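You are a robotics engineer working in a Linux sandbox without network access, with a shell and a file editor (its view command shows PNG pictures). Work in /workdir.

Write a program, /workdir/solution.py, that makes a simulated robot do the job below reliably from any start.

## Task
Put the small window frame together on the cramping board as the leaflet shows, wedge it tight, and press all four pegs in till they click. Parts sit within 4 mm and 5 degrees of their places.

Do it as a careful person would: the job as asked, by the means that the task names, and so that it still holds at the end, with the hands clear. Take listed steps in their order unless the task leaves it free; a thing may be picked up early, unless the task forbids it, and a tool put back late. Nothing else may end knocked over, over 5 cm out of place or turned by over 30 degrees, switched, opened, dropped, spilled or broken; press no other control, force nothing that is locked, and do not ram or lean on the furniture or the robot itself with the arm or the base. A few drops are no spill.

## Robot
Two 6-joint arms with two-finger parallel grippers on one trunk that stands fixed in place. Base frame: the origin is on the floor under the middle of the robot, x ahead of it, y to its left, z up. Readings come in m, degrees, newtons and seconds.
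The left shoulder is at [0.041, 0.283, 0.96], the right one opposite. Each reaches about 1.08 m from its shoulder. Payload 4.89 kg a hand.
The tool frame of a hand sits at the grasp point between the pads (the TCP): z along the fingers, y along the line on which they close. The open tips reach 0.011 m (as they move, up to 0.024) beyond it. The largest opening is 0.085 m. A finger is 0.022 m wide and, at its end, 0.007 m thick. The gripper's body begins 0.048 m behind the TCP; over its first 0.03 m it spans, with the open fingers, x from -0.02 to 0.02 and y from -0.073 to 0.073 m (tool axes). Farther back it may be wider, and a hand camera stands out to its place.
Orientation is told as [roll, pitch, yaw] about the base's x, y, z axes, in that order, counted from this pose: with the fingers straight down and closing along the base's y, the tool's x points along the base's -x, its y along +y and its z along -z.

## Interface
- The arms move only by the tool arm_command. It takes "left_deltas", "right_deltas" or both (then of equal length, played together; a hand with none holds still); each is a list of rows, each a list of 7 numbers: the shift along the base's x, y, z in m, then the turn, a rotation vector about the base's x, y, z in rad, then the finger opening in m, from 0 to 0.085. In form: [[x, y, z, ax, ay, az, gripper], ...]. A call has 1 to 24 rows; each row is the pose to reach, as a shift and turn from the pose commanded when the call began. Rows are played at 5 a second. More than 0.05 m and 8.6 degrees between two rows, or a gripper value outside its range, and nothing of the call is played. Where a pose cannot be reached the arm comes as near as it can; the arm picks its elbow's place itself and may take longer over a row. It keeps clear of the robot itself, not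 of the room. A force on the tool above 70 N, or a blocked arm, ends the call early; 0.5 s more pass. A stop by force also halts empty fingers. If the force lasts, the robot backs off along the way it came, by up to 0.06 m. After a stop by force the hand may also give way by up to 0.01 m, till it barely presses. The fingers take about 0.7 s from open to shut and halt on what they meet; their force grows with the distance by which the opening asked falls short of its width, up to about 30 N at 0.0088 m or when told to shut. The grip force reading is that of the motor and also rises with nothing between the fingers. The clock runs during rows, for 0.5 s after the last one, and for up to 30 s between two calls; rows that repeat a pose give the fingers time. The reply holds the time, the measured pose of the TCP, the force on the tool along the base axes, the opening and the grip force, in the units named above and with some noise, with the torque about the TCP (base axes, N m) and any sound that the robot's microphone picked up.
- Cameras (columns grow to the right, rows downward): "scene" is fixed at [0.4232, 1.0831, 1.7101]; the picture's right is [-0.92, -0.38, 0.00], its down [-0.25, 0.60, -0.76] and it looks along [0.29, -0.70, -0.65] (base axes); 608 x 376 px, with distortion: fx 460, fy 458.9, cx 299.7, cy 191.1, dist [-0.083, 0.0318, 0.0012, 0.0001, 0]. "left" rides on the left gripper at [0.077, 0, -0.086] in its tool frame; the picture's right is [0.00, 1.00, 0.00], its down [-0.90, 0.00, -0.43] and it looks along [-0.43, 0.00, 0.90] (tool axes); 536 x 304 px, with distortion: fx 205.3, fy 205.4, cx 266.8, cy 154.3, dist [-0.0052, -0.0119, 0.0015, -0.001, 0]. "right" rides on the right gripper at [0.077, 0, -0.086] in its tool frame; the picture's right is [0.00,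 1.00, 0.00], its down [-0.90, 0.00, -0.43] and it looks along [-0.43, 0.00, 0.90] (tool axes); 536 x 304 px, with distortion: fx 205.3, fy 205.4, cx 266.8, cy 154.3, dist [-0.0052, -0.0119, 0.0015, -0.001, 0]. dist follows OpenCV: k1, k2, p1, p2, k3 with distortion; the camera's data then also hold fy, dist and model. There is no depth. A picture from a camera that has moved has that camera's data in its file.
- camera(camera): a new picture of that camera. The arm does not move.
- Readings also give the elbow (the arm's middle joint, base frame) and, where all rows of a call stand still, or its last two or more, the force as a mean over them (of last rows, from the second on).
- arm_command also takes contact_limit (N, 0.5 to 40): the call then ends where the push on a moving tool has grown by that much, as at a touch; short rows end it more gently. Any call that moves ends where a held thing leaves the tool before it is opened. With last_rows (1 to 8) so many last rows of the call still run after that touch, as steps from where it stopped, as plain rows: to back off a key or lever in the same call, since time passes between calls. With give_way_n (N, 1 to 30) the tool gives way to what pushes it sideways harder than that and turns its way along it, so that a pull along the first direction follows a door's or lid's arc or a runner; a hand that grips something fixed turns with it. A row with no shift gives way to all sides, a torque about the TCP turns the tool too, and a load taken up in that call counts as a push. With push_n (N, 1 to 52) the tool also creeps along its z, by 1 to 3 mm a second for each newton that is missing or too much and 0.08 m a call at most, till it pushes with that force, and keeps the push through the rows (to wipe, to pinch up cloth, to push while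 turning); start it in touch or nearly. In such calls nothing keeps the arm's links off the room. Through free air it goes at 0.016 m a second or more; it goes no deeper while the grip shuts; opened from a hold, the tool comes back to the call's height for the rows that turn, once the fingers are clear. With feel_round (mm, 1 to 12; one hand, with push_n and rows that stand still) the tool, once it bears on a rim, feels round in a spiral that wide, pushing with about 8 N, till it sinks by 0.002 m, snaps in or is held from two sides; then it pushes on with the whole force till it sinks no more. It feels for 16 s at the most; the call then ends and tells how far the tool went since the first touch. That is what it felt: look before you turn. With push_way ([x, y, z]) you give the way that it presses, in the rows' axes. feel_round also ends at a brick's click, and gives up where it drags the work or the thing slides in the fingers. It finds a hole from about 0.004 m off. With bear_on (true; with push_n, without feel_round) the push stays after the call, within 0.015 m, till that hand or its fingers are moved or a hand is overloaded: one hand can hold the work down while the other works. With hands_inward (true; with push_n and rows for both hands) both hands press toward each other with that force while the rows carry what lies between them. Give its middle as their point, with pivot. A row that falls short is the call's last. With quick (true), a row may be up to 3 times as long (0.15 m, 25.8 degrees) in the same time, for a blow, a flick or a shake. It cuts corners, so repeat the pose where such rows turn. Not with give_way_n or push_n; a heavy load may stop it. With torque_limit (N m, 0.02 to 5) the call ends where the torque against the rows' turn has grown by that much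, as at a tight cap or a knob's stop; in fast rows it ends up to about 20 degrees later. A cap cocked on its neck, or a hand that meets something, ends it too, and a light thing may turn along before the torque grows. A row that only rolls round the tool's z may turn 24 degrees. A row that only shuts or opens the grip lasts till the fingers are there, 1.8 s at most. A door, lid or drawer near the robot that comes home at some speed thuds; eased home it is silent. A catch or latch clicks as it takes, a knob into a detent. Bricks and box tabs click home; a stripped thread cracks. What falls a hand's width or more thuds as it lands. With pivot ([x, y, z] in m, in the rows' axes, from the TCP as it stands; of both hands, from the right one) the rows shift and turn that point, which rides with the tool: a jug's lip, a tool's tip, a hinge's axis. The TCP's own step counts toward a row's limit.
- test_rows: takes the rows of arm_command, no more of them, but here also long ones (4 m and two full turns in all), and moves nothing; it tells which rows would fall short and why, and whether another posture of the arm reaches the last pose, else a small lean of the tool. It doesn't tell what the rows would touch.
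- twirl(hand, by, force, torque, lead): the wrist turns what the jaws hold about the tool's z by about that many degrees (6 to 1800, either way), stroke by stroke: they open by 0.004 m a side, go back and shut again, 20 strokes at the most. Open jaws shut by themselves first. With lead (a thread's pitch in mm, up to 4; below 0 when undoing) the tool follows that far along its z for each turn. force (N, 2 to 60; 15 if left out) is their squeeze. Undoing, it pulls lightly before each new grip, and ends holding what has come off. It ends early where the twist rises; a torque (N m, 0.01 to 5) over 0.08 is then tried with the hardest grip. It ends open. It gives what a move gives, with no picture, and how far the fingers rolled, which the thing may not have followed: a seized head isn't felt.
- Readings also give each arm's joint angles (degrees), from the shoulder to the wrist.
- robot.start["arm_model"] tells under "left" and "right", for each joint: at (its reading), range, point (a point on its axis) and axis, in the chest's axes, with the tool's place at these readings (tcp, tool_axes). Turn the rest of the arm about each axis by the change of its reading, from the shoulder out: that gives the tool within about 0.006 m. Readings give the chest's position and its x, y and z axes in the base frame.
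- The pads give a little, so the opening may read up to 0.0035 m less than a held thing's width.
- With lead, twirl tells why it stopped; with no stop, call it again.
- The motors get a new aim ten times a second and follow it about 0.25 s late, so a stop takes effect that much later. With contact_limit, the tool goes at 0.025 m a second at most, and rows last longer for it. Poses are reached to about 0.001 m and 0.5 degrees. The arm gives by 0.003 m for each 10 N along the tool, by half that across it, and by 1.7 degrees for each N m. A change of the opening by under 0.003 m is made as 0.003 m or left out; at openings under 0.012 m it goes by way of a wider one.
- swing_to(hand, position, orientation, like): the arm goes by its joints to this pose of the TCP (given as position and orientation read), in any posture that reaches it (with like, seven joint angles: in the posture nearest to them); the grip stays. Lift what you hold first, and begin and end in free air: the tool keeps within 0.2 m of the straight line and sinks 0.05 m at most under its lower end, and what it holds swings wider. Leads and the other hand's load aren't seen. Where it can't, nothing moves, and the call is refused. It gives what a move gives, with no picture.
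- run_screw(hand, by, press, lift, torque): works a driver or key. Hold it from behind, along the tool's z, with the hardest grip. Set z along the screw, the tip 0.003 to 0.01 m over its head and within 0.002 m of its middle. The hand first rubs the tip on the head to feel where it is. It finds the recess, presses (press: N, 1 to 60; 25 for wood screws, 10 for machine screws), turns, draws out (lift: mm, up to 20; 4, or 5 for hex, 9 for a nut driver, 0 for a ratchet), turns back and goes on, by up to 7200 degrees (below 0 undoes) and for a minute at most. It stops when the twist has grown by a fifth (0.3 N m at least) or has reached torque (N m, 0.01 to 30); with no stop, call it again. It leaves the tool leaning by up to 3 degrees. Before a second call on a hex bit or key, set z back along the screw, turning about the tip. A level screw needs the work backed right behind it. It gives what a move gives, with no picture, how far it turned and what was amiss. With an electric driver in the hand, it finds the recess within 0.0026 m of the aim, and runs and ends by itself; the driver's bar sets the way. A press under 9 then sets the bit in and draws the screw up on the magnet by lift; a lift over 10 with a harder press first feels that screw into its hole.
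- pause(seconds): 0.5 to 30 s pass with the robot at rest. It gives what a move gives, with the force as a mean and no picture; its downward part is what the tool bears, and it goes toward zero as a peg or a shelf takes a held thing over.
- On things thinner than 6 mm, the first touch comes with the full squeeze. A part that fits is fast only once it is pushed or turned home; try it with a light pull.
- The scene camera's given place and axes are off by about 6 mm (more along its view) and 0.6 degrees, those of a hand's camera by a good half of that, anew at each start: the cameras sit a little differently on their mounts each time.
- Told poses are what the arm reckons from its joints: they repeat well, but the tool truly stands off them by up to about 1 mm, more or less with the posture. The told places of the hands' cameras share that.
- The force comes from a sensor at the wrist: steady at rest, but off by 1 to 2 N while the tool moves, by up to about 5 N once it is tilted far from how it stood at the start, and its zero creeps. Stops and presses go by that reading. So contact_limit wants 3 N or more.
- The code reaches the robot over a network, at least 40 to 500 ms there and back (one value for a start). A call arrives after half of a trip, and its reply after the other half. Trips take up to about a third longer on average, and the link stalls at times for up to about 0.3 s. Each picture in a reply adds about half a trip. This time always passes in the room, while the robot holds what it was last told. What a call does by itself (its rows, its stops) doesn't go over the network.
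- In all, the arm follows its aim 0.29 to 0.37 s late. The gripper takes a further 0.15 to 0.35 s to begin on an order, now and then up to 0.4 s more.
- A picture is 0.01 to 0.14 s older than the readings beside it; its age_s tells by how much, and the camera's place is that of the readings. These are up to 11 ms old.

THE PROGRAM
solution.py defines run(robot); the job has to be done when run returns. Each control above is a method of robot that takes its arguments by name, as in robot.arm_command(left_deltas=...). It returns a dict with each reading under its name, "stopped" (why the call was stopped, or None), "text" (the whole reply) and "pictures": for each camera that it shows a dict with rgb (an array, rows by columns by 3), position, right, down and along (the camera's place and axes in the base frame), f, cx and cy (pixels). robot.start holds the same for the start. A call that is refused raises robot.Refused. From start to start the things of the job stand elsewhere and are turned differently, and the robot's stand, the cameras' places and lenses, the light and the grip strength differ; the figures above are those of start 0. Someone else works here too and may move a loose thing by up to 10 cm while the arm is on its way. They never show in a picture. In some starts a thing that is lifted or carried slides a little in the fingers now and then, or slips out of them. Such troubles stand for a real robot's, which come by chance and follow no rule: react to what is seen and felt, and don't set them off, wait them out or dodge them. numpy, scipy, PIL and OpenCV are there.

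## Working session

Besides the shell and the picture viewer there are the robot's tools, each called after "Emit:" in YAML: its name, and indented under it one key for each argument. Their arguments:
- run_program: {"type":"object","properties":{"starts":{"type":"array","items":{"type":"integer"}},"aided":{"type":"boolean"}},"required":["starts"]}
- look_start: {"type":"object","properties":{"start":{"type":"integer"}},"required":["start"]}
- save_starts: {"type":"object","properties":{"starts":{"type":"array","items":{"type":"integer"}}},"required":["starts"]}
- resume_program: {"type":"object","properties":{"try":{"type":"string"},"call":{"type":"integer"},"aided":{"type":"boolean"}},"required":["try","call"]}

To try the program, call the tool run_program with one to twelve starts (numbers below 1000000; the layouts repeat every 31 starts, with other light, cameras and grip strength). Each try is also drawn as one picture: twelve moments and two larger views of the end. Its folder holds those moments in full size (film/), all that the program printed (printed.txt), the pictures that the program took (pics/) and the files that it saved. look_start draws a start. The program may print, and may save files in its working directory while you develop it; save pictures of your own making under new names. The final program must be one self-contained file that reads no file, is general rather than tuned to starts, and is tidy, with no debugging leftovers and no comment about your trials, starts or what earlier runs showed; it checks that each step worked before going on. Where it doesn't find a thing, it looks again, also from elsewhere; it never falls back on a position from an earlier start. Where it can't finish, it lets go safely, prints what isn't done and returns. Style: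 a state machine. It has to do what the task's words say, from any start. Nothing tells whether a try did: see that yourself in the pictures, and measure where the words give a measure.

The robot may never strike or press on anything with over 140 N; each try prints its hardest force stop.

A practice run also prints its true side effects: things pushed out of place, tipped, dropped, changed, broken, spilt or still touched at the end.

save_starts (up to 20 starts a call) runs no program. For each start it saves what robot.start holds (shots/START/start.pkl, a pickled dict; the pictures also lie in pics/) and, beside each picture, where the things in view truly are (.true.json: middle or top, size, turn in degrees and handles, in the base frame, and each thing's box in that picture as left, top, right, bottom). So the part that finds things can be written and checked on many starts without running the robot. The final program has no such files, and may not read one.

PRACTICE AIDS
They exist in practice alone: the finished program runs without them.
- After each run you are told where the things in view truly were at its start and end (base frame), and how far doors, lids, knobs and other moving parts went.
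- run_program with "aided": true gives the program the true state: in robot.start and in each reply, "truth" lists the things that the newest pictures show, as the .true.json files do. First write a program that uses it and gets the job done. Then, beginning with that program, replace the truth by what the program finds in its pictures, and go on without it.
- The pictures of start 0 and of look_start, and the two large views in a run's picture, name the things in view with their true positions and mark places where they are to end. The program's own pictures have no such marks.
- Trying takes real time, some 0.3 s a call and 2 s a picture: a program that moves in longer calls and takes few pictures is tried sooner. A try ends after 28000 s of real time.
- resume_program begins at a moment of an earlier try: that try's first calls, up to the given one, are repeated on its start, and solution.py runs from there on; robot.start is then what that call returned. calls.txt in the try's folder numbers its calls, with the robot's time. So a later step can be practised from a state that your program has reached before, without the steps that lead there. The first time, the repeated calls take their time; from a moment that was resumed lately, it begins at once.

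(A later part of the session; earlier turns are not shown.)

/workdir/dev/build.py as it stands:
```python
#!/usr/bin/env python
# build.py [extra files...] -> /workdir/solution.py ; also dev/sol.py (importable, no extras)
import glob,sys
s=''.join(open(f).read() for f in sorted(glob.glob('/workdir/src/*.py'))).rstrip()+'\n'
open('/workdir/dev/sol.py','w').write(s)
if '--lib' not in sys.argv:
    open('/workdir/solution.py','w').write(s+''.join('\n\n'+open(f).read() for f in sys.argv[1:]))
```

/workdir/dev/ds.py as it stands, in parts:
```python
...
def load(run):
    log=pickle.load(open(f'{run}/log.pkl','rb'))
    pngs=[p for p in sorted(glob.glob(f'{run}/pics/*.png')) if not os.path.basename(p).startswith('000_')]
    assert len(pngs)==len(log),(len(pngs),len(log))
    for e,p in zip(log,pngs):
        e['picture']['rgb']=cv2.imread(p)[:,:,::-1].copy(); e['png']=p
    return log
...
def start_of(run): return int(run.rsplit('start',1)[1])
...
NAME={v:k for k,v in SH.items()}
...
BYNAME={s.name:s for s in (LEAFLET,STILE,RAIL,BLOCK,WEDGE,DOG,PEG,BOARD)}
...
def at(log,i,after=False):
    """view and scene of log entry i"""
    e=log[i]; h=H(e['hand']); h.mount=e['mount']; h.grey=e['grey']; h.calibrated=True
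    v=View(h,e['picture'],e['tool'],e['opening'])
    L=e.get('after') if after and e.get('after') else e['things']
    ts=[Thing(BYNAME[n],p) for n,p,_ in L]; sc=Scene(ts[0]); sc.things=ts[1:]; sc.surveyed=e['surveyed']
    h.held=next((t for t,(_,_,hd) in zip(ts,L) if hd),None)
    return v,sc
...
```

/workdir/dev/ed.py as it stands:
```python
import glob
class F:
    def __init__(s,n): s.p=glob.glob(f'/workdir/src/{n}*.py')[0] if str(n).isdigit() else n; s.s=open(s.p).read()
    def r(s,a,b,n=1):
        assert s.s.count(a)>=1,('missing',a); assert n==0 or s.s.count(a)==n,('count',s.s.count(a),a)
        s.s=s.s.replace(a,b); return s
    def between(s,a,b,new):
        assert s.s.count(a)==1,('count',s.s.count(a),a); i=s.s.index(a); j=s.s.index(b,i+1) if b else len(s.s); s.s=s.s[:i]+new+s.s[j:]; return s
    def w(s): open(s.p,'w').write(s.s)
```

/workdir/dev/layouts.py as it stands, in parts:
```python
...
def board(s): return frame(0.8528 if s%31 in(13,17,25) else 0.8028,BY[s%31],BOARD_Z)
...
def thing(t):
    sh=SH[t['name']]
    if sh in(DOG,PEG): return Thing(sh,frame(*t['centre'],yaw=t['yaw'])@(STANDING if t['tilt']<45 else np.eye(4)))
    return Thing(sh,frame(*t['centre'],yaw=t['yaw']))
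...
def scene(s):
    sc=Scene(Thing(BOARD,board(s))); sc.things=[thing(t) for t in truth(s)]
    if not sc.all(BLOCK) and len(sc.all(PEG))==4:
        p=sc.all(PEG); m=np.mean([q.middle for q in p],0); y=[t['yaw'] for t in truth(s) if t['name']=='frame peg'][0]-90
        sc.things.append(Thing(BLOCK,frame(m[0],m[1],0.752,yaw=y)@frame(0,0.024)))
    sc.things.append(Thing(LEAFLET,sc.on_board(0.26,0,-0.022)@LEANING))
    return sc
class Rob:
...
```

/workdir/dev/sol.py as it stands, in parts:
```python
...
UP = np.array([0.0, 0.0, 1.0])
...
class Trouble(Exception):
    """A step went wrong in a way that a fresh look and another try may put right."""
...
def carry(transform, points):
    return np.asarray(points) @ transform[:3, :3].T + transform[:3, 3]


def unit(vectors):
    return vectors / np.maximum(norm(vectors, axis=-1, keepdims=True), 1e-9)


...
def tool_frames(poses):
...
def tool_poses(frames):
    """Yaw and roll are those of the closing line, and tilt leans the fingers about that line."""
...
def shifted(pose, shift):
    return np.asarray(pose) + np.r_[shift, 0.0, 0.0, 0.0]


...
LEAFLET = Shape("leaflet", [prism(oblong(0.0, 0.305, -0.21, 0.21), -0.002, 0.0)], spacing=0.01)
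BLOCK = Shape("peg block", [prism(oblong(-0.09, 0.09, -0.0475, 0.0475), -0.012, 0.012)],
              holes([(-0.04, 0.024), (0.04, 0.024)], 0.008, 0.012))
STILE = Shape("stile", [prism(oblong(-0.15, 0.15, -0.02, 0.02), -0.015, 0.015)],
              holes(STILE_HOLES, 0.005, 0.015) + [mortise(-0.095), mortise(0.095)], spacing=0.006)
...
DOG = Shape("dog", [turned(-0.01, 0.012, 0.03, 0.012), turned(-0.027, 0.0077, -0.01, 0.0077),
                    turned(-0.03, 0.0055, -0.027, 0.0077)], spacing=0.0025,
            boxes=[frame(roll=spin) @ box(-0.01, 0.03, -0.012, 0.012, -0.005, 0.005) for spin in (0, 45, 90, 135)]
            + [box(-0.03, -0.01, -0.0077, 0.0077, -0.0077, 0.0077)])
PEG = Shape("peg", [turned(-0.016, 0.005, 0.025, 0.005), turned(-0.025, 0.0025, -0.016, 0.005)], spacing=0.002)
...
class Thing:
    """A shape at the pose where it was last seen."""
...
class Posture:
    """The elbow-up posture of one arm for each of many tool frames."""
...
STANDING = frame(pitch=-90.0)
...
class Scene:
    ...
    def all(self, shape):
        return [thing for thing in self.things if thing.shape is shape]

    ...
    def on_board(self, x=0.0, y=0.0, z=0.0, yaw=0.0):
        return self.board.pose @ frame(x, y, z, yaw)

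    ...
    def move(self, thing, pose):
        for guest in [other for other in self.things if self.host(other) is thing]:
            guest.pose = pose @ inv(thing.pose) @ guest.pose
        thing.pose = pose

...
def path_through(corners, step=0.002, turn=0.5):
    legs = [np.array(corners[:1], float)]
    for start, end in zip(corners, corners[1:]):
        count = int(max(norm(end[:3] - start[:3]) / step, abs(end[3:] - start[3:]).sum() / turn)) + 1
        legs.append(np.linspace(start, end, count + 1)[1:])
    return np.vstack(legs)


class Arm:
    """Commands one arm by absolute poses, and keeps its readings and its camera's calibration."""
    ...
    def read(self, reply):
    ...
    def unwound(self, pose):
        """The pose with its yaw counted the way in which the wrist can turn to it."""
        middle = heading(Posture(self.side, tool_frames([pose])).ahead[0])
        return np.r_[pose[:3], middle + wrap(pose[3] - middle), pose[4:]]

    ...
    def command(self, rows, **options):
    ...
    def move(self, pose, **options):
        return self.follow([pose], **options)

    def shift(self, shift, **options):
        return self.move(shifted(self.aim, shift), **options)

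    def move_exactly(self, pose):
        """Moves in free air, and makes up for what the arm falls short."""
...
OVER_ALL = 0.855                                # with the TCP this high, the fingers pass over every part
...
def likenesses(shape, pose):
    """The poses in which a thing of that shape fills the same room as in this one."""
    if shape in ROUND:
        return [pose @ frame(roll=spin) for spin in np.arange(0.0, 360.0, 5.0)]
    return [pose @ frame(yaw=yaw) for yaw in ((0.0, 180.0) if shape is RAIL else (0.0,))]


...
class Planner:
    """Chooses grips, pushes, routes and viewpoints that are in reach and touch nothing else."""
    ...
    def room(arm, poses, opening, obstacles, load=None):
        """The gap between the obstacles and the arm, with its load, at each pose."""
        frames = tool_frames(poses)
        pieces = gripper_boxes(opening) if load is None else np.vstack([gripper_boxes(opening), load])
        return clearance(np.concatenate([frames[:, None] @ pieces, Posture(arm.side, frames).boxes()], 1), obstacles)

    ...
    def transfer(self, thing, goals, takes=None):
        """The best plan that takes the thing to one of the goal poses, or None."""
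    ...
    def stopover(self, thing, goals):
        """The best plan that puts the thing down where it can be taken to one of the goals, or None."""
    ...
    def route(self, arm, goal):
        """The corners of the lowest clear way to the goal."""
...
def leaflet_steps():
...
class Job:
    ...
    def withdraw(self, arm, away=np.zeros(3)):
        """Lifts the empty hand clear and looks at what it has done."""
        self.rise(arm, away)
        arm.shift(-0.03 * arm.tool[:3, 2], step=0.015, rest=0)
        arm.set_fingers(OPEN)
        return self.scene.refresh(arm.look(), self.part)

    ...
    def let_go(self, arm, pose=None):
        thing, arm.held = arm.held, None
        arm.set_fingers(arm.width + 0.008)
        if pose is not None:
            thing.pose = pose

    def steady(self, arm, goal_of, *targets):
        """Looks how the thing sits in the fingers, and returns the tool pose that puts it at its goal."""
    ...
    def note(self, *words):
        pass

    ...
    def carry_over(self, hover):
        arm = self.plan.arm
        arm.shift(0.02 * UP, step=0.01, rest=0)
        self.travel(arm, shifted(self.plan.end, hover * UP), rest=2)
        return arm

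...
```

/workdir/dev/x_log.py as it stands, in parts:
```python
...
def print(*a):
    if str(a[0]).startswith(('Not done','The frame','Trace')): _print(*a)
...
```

```bash
cd /workdir/dev && python - <<'EOF'
from ds import *
log=load('/workdir/runs/014_start0')
v,sc=at(log,72,True)
R=Rob(0); arms=[Arm(R,'left'),Arm(R,'right')]; pl=Planner(sc,arms)
print(open('/workdir/runs/014_start0/calls.txt').read().splitlines()[296:300])
a=arms[0]; a.tool=v.tool; a.aim=a.pose=a.unwound(tool_poses(v.tool)); print(v.hand.name,a.aim)
b=arms[1]; b.aim=b.pose=b.home; b.tool=tool_frames(b.home)
print(pl.route(a,a.home)); a.aim=a.home; a.tool=tool_frames(a.home)
for pg in sc.all(PEG):
    hole=sc.on_board(.1,.095,.029)@STANDING
    p=pl.transfer(pg,likenesses(PEG,hole)); print(p and (p.cost,p.arm.name,np.round(p.start,3)))
    if p:
        ax=tool_frames(p.start)[:3,2]; lo=shifted(p.start,-ax*max(.05,(p.start[2]-OVER_ALL)/ax[2])); print(lo)
        try: pl.route(p.arm,lo)
        except Trouble as e: print(e)
EOF
```

```text
['297 547.4 s arm_command', '298 547.6 s camera', '299 554.1 s arm_command', '300 555.4 s arm_command']
left [  0.70802123  -0.13145693   0.8694317  -24.26303655   5.08168618
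   0.1437718 ]
[array([  0.70802123,  -0.13145693,   0.8694317 , -24.26303655,
         5.08168618,   0.1437718 ]), array([ 5.20000000e-01,  4.50000000e-01,  1.02000000e+00, -3.55271368e-15,
        0.00000000e+00,  0.00000000e+00]), array([ 5.20000000e-01,  4.50000000e-01,  1.02000000e+00, -3.55271368e-15,
        0.00000000e+00,  0.00000000e+00])]
(np.float64(1.8148898782041831), 'right', array([ 0.873, -0.279,  0.805, 15.   , 25.   ,  0.   ]))
[ 0.85038433 -0.28482997  0.855      15.         25.          0.        ]
(np.float64(1.8464394094320755), 'right', array([ 0.862, -0.322,  0.806, 15.   , 25.   ,  0.   ]))
[ 0.84018042 -0.32749246  0.855      15.         25.          0.        ]
(np.float64(1.8560842419829324), 'right', array([ 0.852, -0.364,  0.806, 15.   , 25.   ,  0.   ]))
[ 0.82984862 -0.3702906   0.855      15.         25.          0.        ]
(np.float64(1.818701592095616), 'right', array([ 0.842, -0.407,  0.805, 15.   , 25.   ,  0.   ]))
[ 0.81974066 -0.41307446  0.855      15.         25.          0.        ]
there is no clear way for the arm
```

```bash
cd /workdir/dev && cat > t_err.py <<'EOF'
# t_err.py run i0 i1 : belief (board frame, after refresh) vs truth (true board frame), mm
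from ds import *
run=glob.glob(f'/workdir/runs/{sys.argv[1]}')[0]; log=pickle.load(open(f'{run}/log.pkl','rb')); B=board(start_of(run))
for i in range(int(sys.argv[2]),min(len(log),int(sys.argv[3])+1)):
    e=log[i]; L=e.get('after') or e['things']; b=L[0][1]; out=[]
    for n,p,hd in L[1:]:
        q=carry(inv(b),p[:3,3])
        if abs(q[0])<.15 and abs(q[1])<.18 and n!='leaflet' and (len(sys.argv)<5 or n in sys.argv[4:]):
            c=[t for t in e['truth'] if t['name']==NAME[BYNAME[n]]]
            t=c and min(c,key=lambda t:norm(t['centre']-p[:3,3]))
            out.append(f"{n[:2]}{np.round(q[:2]*1000,1).tolist()}"+(f"={np.round((t['centre']-B[:3,3])[:2]*1000).astype(int).tolist()}" if t else ''))
    print(i,e['hand'][0],np.round((b-B)[:2,3]*1000,1).tolist(),' '.join(out))
EOF
python t_err.py 014_start17 26 47; grep -A12 "slide_in left rail \[-54" ../runs/014_start17/trace.txt | cut -c1-110;  grep -A8 "drive_wedge right wedge \[-19" ../runs/014_start17/trace.txt | cut -c1-150
```

```text
26 r [0.5, 0.3] st[105.2, 0.4]=[105, 0] ra[-24.3, 95.6]=[-24, 95]
27 l [-0.4, -0.5] st[105.2, 0.4]=[105, 0] ra[-24.4, 95.3]=[-24, 95]
28 l [0.4, -0.6] st[105.2, 0.4]=[105, 0] ra[-25.1, 94.9]=[-25, 95]
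29 l [-0.1, -0.3] st[105.2, 0.4]=[104, 0] ra[27.8, 94.9]=[28, 95]
30 l [-0.2, -0.4] st[105.2, 0.4]=[104, 0] ra[27.7, 94.9]=[28, 95]
31 l [0.6, -0.4] st[105.2, 0.4]=[104, 0] ra[27.5, 94.3]=[28, 94]
32 l [-0.4, -0.5] st[105.2, 0.4]=[105, 0] ra[28.1, 94.2]=[28, 94]
33 l [-0.1, -0.4] st[105.2, 0.4]=[105, 0] ra[28.1, 94.3]=[28, 94]
34 l [0.6, -0.3] st[105.2, 0.4]=[105, -1] ra[27.8, 93.2]=[28, 93]
35 l [-0.2, -0.5] st[104.3, -1.1]=[104, -1] ra[27.9, 94.4]=[28, 95]
36 l [-0.1, -0.4] st[104.3, -1.1]=[104, -1] ra[28.0, 94.3]=[28, 95]
37 l [0.5, -0.2] st[104.3, -1.1]=[104, -3] ra[27.6, 92.9]=[28, 93]
38 l [-0.3, -0.4] st[105.0, -2.8]=[105, -3] ra[28.2, 92.6]=[28, 93]
39 r [1.2, 0.8] st[105.0, -2.8]=[105, -3] ra[28.2, 92.6]=[28, 93]
40 r [0.4, 0.1] st[105.0, -2.8]=[105, -3] ra[28.2, 92.6]=[28, 93]
41 r [0.4, 0.9] st[105.0, -2.8]=[105, -3] ra[-23.9, -94.6]=[-24, -94] ra[28.2, 92.6]=[28, 93]
42 r [0.8, 0.6] st[105.0, -2.8]=[105, -3] ra[-24.5, -94.5]=[-24, -94] ra[28.2, 92.6]=[28, 93]
43 r [0.9, 0.5] st[105.0, -2.8]=[105, -3] ra[-24.3, -94.5]=[-24, -94] ra[28.6, 93.1]=[28, 93]
44 r [0.4, 0.9] st[105.0, -2.8]=[105, -3] ra[-24.0, -94.9]=[-24, -95] ra[28.6, 93.1]=[28, 93]
45 r [0.8, 0.5] st[105.0, -2.8]=[104, -3] ra[28.2, -97.7]=[28, -97] ra[28.6, 93.1]=[28, 93]
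46 r [0.6, 0.8] st[105.0, -2.8]=[104, -3] ra[28.0, -97.7]=[28, -97] ra[28.3, 92.8]=[28, 93]
47 r [0.9, 0.7] st[105.0, -2.8]=[104, -3] ra[28.1, -97.2]=[28, -97] ra[28.3, 92.8]=[28, 93]
[91 187s] slide_in left rail [-54.3, 0.6, -0.0] 0.3 pic 27
[99 202s]    grip 44.0 True (0.87, 0.41) [-0.2, -0.5, -0.0]
[102 209s]    drive True [-5.9, -0.3, -0.2] [-0.1, 0.5, 0.4]
[108 217s] slide_in left rail [-2.2, -0.1, 0.0] 0.1 pic 30
[115 227s]    grip 44.0 True (0.88, 0.43) [0.2, -0.5, -0.0]
[116 229s]    drive True [-6.3, -1.4, 0.2] [-0.5, 0.6, 0.4]
[122 236s] slide_in left rail [-1.9, -0.8, -0.0] 0.1 pic 33
[129 246s]    grip 44.0 True (0.91, 0.44) [0.2, -0.8, -0.0]
[130 248s]    drive True [-6.1, -1.1, 0.0] [-0.9, 0.7, 0.3]
[136 256s] slide_in left rail [-2.1, -0.6, -0.0] 0.6 pic 36
[143 266s]    grip 44.0 True (0.9, 0.43) [-0.1, -1.0, 0.0]
[144 268s]    drive True [-5.1, -0.8, 0.1] [-0.6, 0.7, 0.4]
[150 276s] bring right rail pic 39
[401 687s] drive_wedge right wedge [-19.1, -69.0, -0.0] 12.9 pic 94
[409 706s]   TROUBLE there is no way to get at the wedge
[409 706s] recover right wedge pic 97
[412 709s] drive_wedge right wedge [-18.9, -69.0, -0.0] 12.7 pic 98
[421 732s]   TROUBLE there is no way to get at the wedge
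[421 732s] recover right wedge pic 101
[424 736s] drive_wedge right wedge [-18.9, -69.0, -0.0] 12.8 pic 102
[432 753s]   TROUBLE there is no way to get at the wedge
[432 753s] recover right wedge pic 105
```

```bash
cd /workdir/dev && python - <<'EOF'
from ed import F
f=F(70)
f.r("+ 0.5 * (posture.twist / 168.0) ** 2)","+ 0.5 * (posture.twist / 168.0) ** 2 + 0.4 * arm.parked)")
f.r("cost.min() + 0.5 * arm.parked, arm","cost.min(), arm")
f.r("TILTS = np.arange(-45.0, 56.0, 5.0)","TILTS = np.arange(-60.0, 56.0, 5.0)")
f.r("(abs(ends[:, 4]) < 56.0)","(abs(ends[:, 4]) < 61.0)")
f.between("        lowest = max(min(start[2]","    def viewpoint",'''
        def is_clear(corners):
            poses = path_through(corners, 0.015, 6.0)
            return (Posture(arm.side, tool_frames(poses[2:])).in_reach.all()
                    and self.room(arm, poses, opening, low, load).min() > (0.018 if arm.held else 0.012)
                    and self.room(arm, poses, opening, tall, load).min() > 0.0005)

        lowest = max(min(start[2], goal[2]), 0.0 if arm.held else OVER_ALL)
        heights = lowest + np.array([0, 1, 2, 3, 4, 5, 6, 8, 10, 13, 16, 20]) * 0.01
        dice = np.random.default_rng(0)
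        for attempt in range(20 * len(heights)):
            first, last = (np.r_[pose[:2], max(pose[2], heights[attempt % len(heights)]), pose[3:]] for pose in (start, goal))
            middle = (first + last) / 2
            inward = np.r_[middle[:2] + 0.12 * unit(np.array([0.55, 0.1 * arm.side]) - middle[:2]), middle[2]]
            ways = [[], [np.r_[first[:3], last[3:]]], [np.r_[last[:3], first[3:]]], [np.r_[inward, first[3:]], np.r_[inward, last[3:]]]]
            if attempt >= len(heights):
                detours = [first, last] + dice.normal(size=(2, 2, 6)) * [0.06, 0.1, 0.0, 15.0, 0.0, 0.0]
                ways = [[detours[0, 0]], [detours[0, 1]], list(detours[1])]
            for via in ways:
                if is_clear([first, *via, last]):
                    return [first, *via, last, goal]
        raise Trouble("there is no clear way for the arm")

''')
f.w()
f=F(60)
f.r('''    def set_fingers(''','''    def feel_for_hole(self):
        """Feels round on a hole's rim, and pushes the held thing in where it sinks."""
        self.command(np.zeros((2, 6)), push_n=10.0, feel_round=8.0, push_way=[0.0, 0.0, -1.0])
        self.aim = self.pose

    def set_fingers(''')
f.w()
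f=F(80)
f.r("        arm.shift(-0.002 * way, step=0.002)\n","")
f.r("leeway = 2.0 if step.done or step.tries > 4 else 1.0","leeway = 2.0 if self.steps[6].done and step.done or step.tries > 5 else 1.0")
f.r("def steady(self, arm, goal_of, *targets):","def steady(self, arm, goal_of, trust, *targets):")
f.r("[0] + 0.08, thing.pose)]","[0] + trust, thing.pose)]")
f.r("self.steady(arm, lambda: goal)","self.steady(arm, lambda: goal, 0.08)")
f.between("        arm = self.carry_over(depth + 0.008)","    def square_up",'''        arm = self.carry_over(depth + 0.014)
        for trust in (0.25, 0.05, 0.0):
            end = self.steady(arm, lambda: self.hole(step), trust, *self.scene.all(STILE))
            arm.move_exactly(shifted(end, (depth + 0.008) * UP))
            arm.move(shifted(end, 0.002 * UP), step=0.003, touch=8.0)
            self.note("insert", round((arm.pose[2] - end[2]) * 1000, 1), arm.force)
            if arm.pose[2] > end[2] + depth - 0.012:
                touched = arm.pose[2]
                arm.feel_for_hole()
                self.note("feel", np.round((arm.pose - end)[:3] * 1000, 1), arm.force, arm.robot.last["text"][:300])
                end[2] += max(0.0, touched - end[2] - depth)
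            if arm.pose[2] < end[2] + depth - 0.012:
                self.let_go(arm, self.hole(step))
                self.withdraw(arm)
                return self.choose
            arm.move(shifted(end, (depth + 0.014) * UP), step=0.005, rest=2)
        raise Trouble(f"the {part.shape.name} did not go into its hole")

''')
f.w()
EOF
cd .. && python dev/build.py dev/x_log.py; cat > dev/t_lie.py <<'EOF'
from ds import *
s=int(sys.argv[1]); sh={'peg':PEG,'dog':DOG}[sys.argv[2]]
sc=scene(s); R=Rob(s); arms=[Arm(R,'left'),Arm(R,'right')]; pl=Planner(sc,arms); steps=leaflet_steps()
sc.things=[t for t in sc.things if t.shape in(BLOCK,LEAFLET)]+[Thing(st.shape,sc.board.pose@st.place) for st in steps[:8 if sh is PEG else 4]]
for x,y,z in((0.03,0,0),(-0.03,-0.27,-.022),(0.16,-0.36,-.022),(-0.12,0.0,0)):
    for st in ([steps[8],steps[11]] if sh is PEG else [steps[4]]):
        out=[]; t=time.time()
        for yaw in range(0,360,60):
            th=Thing(sh,sc.on_board(x,y,z+sh.size[1]/2,yaw)); sc.things.append(th); g=likenesses(sh,sc.board.pose@st.place)
            p=pl.transfer(th,g); k='T'
            if not p: p=pl.stopover(th,g); k='S'
            out.append(p and f"{k}{p.arm.name[0]}{p.cost:.1f}({p.start[4]:.0f},{p.end[4]:.0f})"); sc.things.pop()
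        print((x,y),st.name,out,round(time.time()-t))
EOF
cd dev; export OMP_NUM_THREADS=1; (timeout 500 python t_lie.py 0 peg > /tmp/a.txt 2>&1 & timeout 500 python t_lie.py 13 peg > /tmp/b.txt 2>&1; wait; cat /tmp/a.txt /tmp/b.txt)
```

```text
(0.03, 0) far left peg ['Sl9.6(0,-0)', 'Tl7.0(-30,60)', 'Tl6.8(30,-60)', 'Tl6.5(40,-50)', 'Tl6.7(-35,55)', 'Tr8.1(30,-60)'] 9
(0.03, 0) near right peg ['Sl9.6(0,-0)', 'Tl7.0(-30,60)', 'Tl6.7(30,-60)', 'Tr6.4(40,-50)', 'Tl6.7(-35,55)', 'Tr7.7(-30,60)'] 10
(-0.03, -0.27) far left peg ['Sr9.6(0,-0)', 'Tr6.4(-40,50)', 'Tl7.0(-35,55)', 'Tl6.4(45,-45)', 'Tr6.8(35,-55)', 'Tr6.3(-50,40)'] 7
(-0.03, -0.27) near right peg ['Tr6.9(-30,60)', 'Tr6.4(-40,50)', 'Tr6.7(-35,55)', 'Tr6.3(45,-45)', 'Tr6.6(35,-55)', 'Tr6.3(-50,40)'] 1
(0.16, -0.36) far left peg ['Sr9.8(10,10)', 'Sr11.1(10,10)', None, None, None, 'Sr10.1(15,15)'] 11
(0.16, -0.36) near right peg ['Sr9.8(10,10)', 'Sr11.1(10,10)', None, None, None, 'Sr10.1(15,15)'] 13
(-0.12, 0.0) far left peg ['Tl6.7(-30,60)', 'Tl6.6(-35,55)', 'Tl6.8(30,-60)', 'Tl6.3(55,-35)', 'Tl6.8(-30,60)', 'Tl6.7(-30,60)'] 1
(-0.12, 0.0) near right peg ['Tl6.7(-30,60)', 'Tl6.6(-35,55)', 'Tl6.7(30,-60)', 'Tr6.3(55,-35)', 'Tr6.7(30,-60)', 'Tr6.6(-35,55)'] 1
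(0.03, 0) far left peg ['Sr9.6(0,-0)', 'Sr9.7(0,-0)', 'Tr6.7(-35,55)', 'Tr6.6(40,-50)', 'Tr6.8(-35,55)', 'Sr9.7(0,-0)'] 19
(0.03, 0) near right peg ['Sr9.6(0,-0)', 'Sr9.7(0,-0)', 'Tr6.7(-35,55)', 'Tr6.4(40,-50)', 'Tr6.7(30,-60)', 'Sr9.7(0,-0)'] 21
(-0.03, -0.27) far left peg ['Sr9.6(0,-0)', 'Tr6.5(-40,50)', 'Tr6.8(-35,55)', 'Tr6.5(45,-45)', 'Tr6.6(-40,50)', 'Tr6.4(-40,50)'] 6
(-0.03, -0.27) near right peg ['Sr9.6(0,-0)', 'Tr6.4(-40,50)', 'Tr6.8(-35,55)', 'Tr6.3(45,-45)', 'Tr6.5(40,-50)', 'Tr6.4(-40,50)'] 7
(0.16, -0.36) far left peg ['Sr10.3(20,20)', None, None, None, None, 'Sr12.0(30,30)'] 9
(0.16, -0.36) near right peg ['Sr10.3(20,20)', None, None, None, None, 'Sr12.0(30,30)'] 10
(-0.12, 0.0) far left peg ['Tr7.8(-35,55)', 'Tr6.6(-35,55)', 'Tl6.9(30,-60)', 'Tr6.5(50,-40)', 'Tr6.9(30,-60)', 'Tr6.6(-35,55)'] 1
(-0.12, 0.0) near right peg ['Tr6.7(-30,60)', 'Tr6.5(-35,55)', 'Tr6.8(30,-60)', 'Tr6.3(55,-35)', 'Tr6.7(30,-60)', 'Tr6.6(-35,55)'] 1
```

Emit:
run_program:
  starts: [0,3,5,6,8,9]
  aided: true

```text
start 0: the program ran to its end; ended at 794 s after 433 calls; force stops 0; side effects: none; picture: runs/015_start0/film.png
truly, at the start (base frame, m): frame stile middle [0.801, 0.255, 0.755], turned 166.0 degrees; frame rail middle [0.723, -0.202, 0.755], turned -178.0 degrees; cramp wedge middle [0.73, 0.524, 0.752], turned -32.0 degrees; frame stile middle [0.797, 0.356, 0.755], turned -179.0 degrees; frame rail middle [0.728, -0.336, 0.755], turned 47.0 degrees; cramp wedge middle [0.875, 0.472, 0.752], turned 18.0 degrees; round dog middle [1.006, -0.205, 0.77], turned 105.0 degrees; round dog middle [0.94, -0.216, 0.77], turned -174.0 degrees; frame peg middle [0.881, -0.275, 0.773], turned -13.0 degrees; frame peg middle [0.871, -0.318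, 0.773], turned -13.0 degrees; frame peg middle [0.861, -0.361, 0.773], turned -13.0 degrees; frame peg middle [0.851, -0.404, 0.773], turned -13.0 degrees
truly, at the end (base frame, m): frame stile middle [0.758, 0.018, 0.777], turned -90.0 degrees; frame rail middle [0.833, -0.076, 0.777], turned -180.0 degrees; cramp wedge middle [0.728, 0.108, 0.774], turned -95.0 degrees; frame stile middle [0.908, 0.02, 0.777], turned 90.0 degrees; frame rail middle [0.833, 0.114, 0.777], turned 0.0 degrees; cramp wedge middle [0.728, -0.062, 0.774], turned -95.0 degrees; round dog middle [0.705, -0.065, 0.772], turned 121.0 degrees; round dog middle [0.705, 0.105, 0.772], turned -140.0 degrees; frame peg middle [0.763, 0.113, 0.791], turned 11.0 degrees; frame peg middle [0.903, 0.115, 0.791], turned 11.0 degrees; frame peg middle [0.903, -0.075, 0.791], turned 17.0 degrees; frame peg middle [0.763, -0.077, 0.791], turned 4.0 degrees; baluster middle [0.738, 0.73, 0.829], turned -90.0 degrees; power switch middle [0.394, -0.67, 0.875], turned to 90.0 degrees (shut 0.0, open 90.0); drilled block middle [0.738, 0.73, 0.752], turned -90.0 degrees
truly, parts that move: power switch turns from 0 (shut) to 90 (open) degrees: 90 at the start, 90 to 90 on the way, 90 at the end
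The frame is together, wedged and pegged.

start 3: the program ran to its end; ended at 597 s after 306 calls; force stops 0; side effects: none; picture: runs/015_start3/film.png
truly, at the start (base frame, m): frame stile middle [0.816, 0.197, 0.755], turned 4.0 degrees; frame rail middle [0.729, -0.28, 0.755], turned 6.0 degrees; cramp wedge middle [0.793, 0.467, 0.752], turned 8.0 degrees; frame stile middle [0.808, 0.276, 0.755], turned 177.0 degrees; frame rail middle [0.74, -0.444, 0.755], turned 78.0 degrees; cramp wedge middle [0.871, 0.383, 0.752], turned 2.0 degrees; round dog middle [0.84, -0.353, 0.77], turned 9.0 degrees; round dog middle [0.894, -0.47, 0.77], turned -143.0 degrees; frame peg middle [1.013, -0.267, 0.773], turned -30.0 degrees; frame peg middle [0.991, -0.306, 0.773], turned -30.0 degrees; frame peg middle [0.969, -0.344, 0.773], turned -30.0 degrees; frame peg middle [0.947, -0.382, 0.773], turned -30.0 degrees
truly, at the end (base frame, m): frame stile middle [0.758, -0.03, 0.777], turned -90.0 degrees; frame rail middle [0.833, 0.065, 0.777], turned 0.0 degrees; cramp wedge middle [0.708, -0.182, 0.774], turned -108.0 degrees; frame stile middle [0.908, -0.03, 0.777], turned 90.0 degrees; frame rail middle [0.833, -0.125, 0.777], turned -180.0 degrees; cramp wedge middle [0.725, 0.058, 0.774], turned -98.0 degrees; round dog middle [0.705, -0.115, 0.772], turned 26.0 degrees; round dog middle [0.693, 0.057, 0.774], turned -44.0 degrees; frame peg middle [1.013, -0.267, 0.773], turned -30.0 degrees; frame peg middle [0.991, -0.306, 0.773], turned -30.0 degrees; frame peg middle [0.969, -0.344, 0.773], turned -30.0 degrees; frame peg middle [0.947, -0.382, 0.773], turned -30.0 degrees
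Not done: right wedge, far left peg, far right peg, near left peg, near right peg

start 5: the program ran to its end; ended at 643 s after 297 calls; force stops 0; side effects: none; picture: runs/015_start5/film.png
truly, at the start (base frame, m): frame stile middle [0.814, 0.151, 0.755], turned 175.0 degrees; frame rail middle [0.764, -0.298, 0.755], turned 10.0 degrees; cramp wedge middle [0.749, 0.367, 0.752], turned -29.0 degrees; frame stile middle [0.796, 0.235, 0.755], turned -179.0 degrees; frame rail middle [0.783, -0.435, 0.755], turned -7.0 degrees; cramp wedge middle [0.887, 0.332, 0.752], turned 81.0 degrees; round dog middle [0.834, -0.517, 0.77], turned -60.0 degrees; round dog middle [0.979, -0.181, 0.77], turned -100.0 degrees; frame peg middle [0.966, -0.331, 0.773], turned -8.0 degrees; frame peg middle [0.96, -0.375, 0.773], turned -8.0 degrees; frame peg middle [0.954, -0.419, 0.773], turned -8.0 degrees; frame peg middle [0.947, -0.462, 0.773], turned -8.0 degrees
truly, at the end (base frame, m): frame stile middle [0.908, -0.08, 0.777], turned 90.0 degrees; frame rail middle [0.833, -0.175, 0.777], turned 0.0 degrees; cramp wedge middle [0.728, 0.009, 0.774], turned -95.0 degrees; frame stile middle [0.758, -0.08, 0.777], turned -90.0 degrees; frame rail middle [0.833, 0.015, 0.777], turned 0.0 degrees; cramp wedge middle [0.708, -0.233, 0.774], turned -108.0 degrees; round dog middle [0.705, 0.005, 0.772], turned -16.0 degrees; round dog middle [0.705, -0.165, 0.772], turned -90.0 degrees; frame peg middle [0.966, -0.331, 0.773], turned -8.0 degrees; frame peg middle [0.96, -0.375, 0.773], turned -8.0 degrees; frame peg middle [0.954, -0.419, 0.773], turned -8.0 degrees; frame peg middle [0.947, -0.462, 0.773], turned -8.0 degrees; baluster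 middle [0.738, 0.63, 0.829], turned -90.0 degrees; drilled block middle [0.738, 0.63, 0.752], turned -90.0 degrees
Not done: right wedge, far left peg, far right peg, near left peg, near right peg

start 6: the program ran to its end; ended at 534 s after 290 calls; force stops 0; side effects: none; picture: runs/015_start6/film.png
truly, at the start (base frame, m): frame stile middle [0.844, 0.207, 0.755], turned -4.0 degrees; frame rail middle [0.735, -0.304, 0.755], turned -26.0 degrees; cramp wedge middle [0.811, 0.356, 0.752], turned -156.0 degrees; frame stile middle [0.827, 0.278, 0.755], turned 179.0 degrees; frame rail middle [0.743, -0.482, 0.755], turned 62.0 degrees; cramp wedge middle [1.001, 0.345, 0.752], turned 171.0 degrees; round dog middle [0.952, -0.506, 0.77], turned 31.0 degrees; round dog middle [1.079, -0.392, 0.77], turned 65.0 degrees; frame peg middle [0.881, -0.271, 0.773], turned 6.0 degrees; frame peg middle [0.886, -0.314, 0.773], turned 6.0 degrees; frame peg middle [0.891, -0.358, 0.773], turned 6.0 degrees; frame peg middle [0.895, -0.402, 0.773], turned 6.0 degrees; peg block middle [0.912, -0.333, 0.752], turned -84.0 degrees
truly, at the end (base frame, m): frame stile middle [0.758, -0.03, 0.777], turned -90.0 degrees; frame rail middle [0.833, 0.065, 0.777], turned 0.0 degrees; cramp wedge middle [0.728, 0.058, 0.774], turned -95.0 degrees; frame stile middle [0.908, -0.03, 0.777], turned 90.0 degrees; frame rail middle [0.833, -0.125, 0.777], turned 0.0 degrees; cramp wedge middle [0.703, -0.184, 0.774], turned -110.0 degrees; round dog middle [0.705, 0.055, 0.772], turned 78.0 degrees; round dog middle [0.705, -0.115, 0.772], turned 79.0 degrees; frame peg middle [0.881, -0.271, 0.773], turned 6.0 degrees; frame peg middle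 [0.886, -0.314, 0.773], turned 6.0 degrees; frame peg middle [0.891, -0.358, 0.773], turned 6.0 degrees; frame peg middle [0.895, -0.402, 0.773], turned 6.0 degrees; baluster middle [0.738, 0.68, 0.829], turned -90.0 degrees; drilled block middle [0.738, 0.68, 0.752], turned -90.0 degrees
Not done: right wedge, far left peg, far right peg, near left peg, near right peg

start 8: the program ran to its end; ended at 776 s after 433 calls; force stops 0; side effects: none; picture: runs/015_start8/film.png
truly, at the start (base frame, m): frame stile middle [0.784, 0.259, 0.755], turned -170.0 degrees; frame rail middle [0.701, -0.212, 0.755], turned 14.0 degrees; cramp wedge middle [0.694, 0.472, 0.752], turned -27.0 degrees; frame stile middle [0.876, 0.367, 0.755], turned 178.0 degrees; frame rail middle [0.697, -0.37, 0.755], turned 72.0 degrees; cramp wedge middle [0.846, 0.498, 0.752], turned 130.0 degrees; round dog middle [1.006, -0.298, 0.77], turned -84.0 degrees; round dog middle [1.051, -0.411, 0.77], turned -38.0 degrees; frame peg middle [0.842, -0.223, 0.773], turned 14.0 degrees; frame peg middle [0.853, -0.266, 0.773], turned 14.0 degrees; frame peg middle [0.864, -0.308, 0.773], turned 14.0 degrees; frame peg middle [0.875, -0.351, 0.773], turned 14.0 degrees
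truly, at the end (base frame, m): frame stile middle [0.758, 0.021, 0.777], turned -90.0 degrees; frame rail middle [0.833, 0.116, 0.777], turned 0.0 degrees; cramp wedge middle [0.728, 0.109, 0.774], turned -95.0 degrees; frame stile middle [0.908, 0.02, 0.777], turned 90.0 degrees; frame rail middle [0.833, -0.074, 0.777], turned 0.0 degrees; cramp wedge middle [0.728, -0.062, 0.774], turned -95.0 degrees; round dog middle [0.705, 0.105, 0.772], turned -47.0 degrees; round dog middle [0.705, -0.065, 0.772], turned -15.0 degrees; frame peg middle [0.903, 0.115, 0.791], turned 49.0 degrees; frame peg middle [0.903, -0.075, 0.791], turned 30.0 degrees; frame peg middle [0.763, -0.074, 0.791], turned 29.0 degrees; frame peg middle [0.763, 0.116, 0.791], turned 57.0 degrees
truly, parts that move: power switch turns from 0 (shut) to 90 (open) degrees: 90 at the start, 90 to 90 on the way, 90 at the end
The frame is together, wedged and pegged.

start 9: the program ran to its end; ended at 1038 s after 516 calls; force stops 0; side effects: none; picture: runs/015_start9/film.png
truly, at the start (base frame, m): frame stile middle [0.872, 0.278, 0.755], turned -179.0 degrees; frame rail middle [0.72, -0.152, 0.755], turned 8.0 degrees; cramp wedge middle [0.716, 0.584, 0.752], turned -178.0 degrees; frame stile middle [0.887, 0.439, 0.755], turned 172.0 degrees; frame rail middle [0.74, -0.283, 0.755], turned -132.0 degrees; cramp wedge middle [0.951, 0.59, 0.752], turned -30.0 degrees; round dog middle [0.984, -0.231, 0.77], turned -119.0 degrees; round dog middle [0.793, -0.417, 0.77], turned -158.0 degrees; frame peg middle [0.889, -0.174, 0.773], turned 0.0 degrees; frame peg middle [0.889, -0.218, 0.773], turned 0.0 degrees; frame peg middle [0.889, -0.262, 0.773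], turned 0.0 degrees; frame peg middle [0.889, -0.306, 0.773], turned 0.0 degrees; peg block middle [0.913, -0.24, 0.752], turned -90.0 degrees
truly, at the end (base frame, m): frame stile middle [0.758, 0.071, 0.777], turned -90.0 degrees; frame rail middle [0.833, -0.024, 0.777], turned 0.0 degrees; cramp wedge middle [0.728, 0.158, 0.774], turned -95.0 degrees; frame stile middle [0.908, 0.07, 0.777], turned 90.0 degrees; frame rail middle [0.833, 0.166, 0.777], turned 180.0 degrees; cramp wedge middle [0.728, -0.011, 0.774], turned -95.0 degrees; round dog middle [0.705, -0.015, 0.772], turned -99.0 degrees; round dog middle [0.705, 0.155, 0.772], turned -44.0 degrees; frame peg middle [0.903, -0.025, 0.791], turned -7.0 degrees; frame peg middle [0.813, 0.101, 0.767], turned -20.0 degrees; frame peg middle [0.763, 0.166, 0.791], turned 30.0 degrees; power switch middle [0.394, -0.62, 0.875], turned to 90.0 degrees (shut 0.0, open 90.0); baluster middle [0.738, 0.78, 0.829], turned -90.0 degrees
truly, parts that move: power switch turns from 0 (shut) to 90 (open) degrees: 90 at the start, 90 to 90 on the way, 90 at the end
Not done: near right peg
```

```bash
cd /workdir; ls; ls runs | tail -20; wc -l src/*.py
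```

```text
dev
pics
runs
shots
solution.py
src
start0
v
012_start16
012_start17
012_start18
012_start23
012_start24
012_start27
012_start29
012_start4
012_start7
013_start1
013_start17
014_start0
014_start1
014_start17
015_start0
015_start3
015_start5
015_start6
015_start8
015_start9
  124 src/10_geometry.py
  145 src/20_shapes.py
   58 src/30_hand.py
  189 src/40_vision.py
  233 src/50_scene.py
  112 src/60_arm.py
  232 src/70_plan.py
  448 src/80_job.py
 1541 total
```

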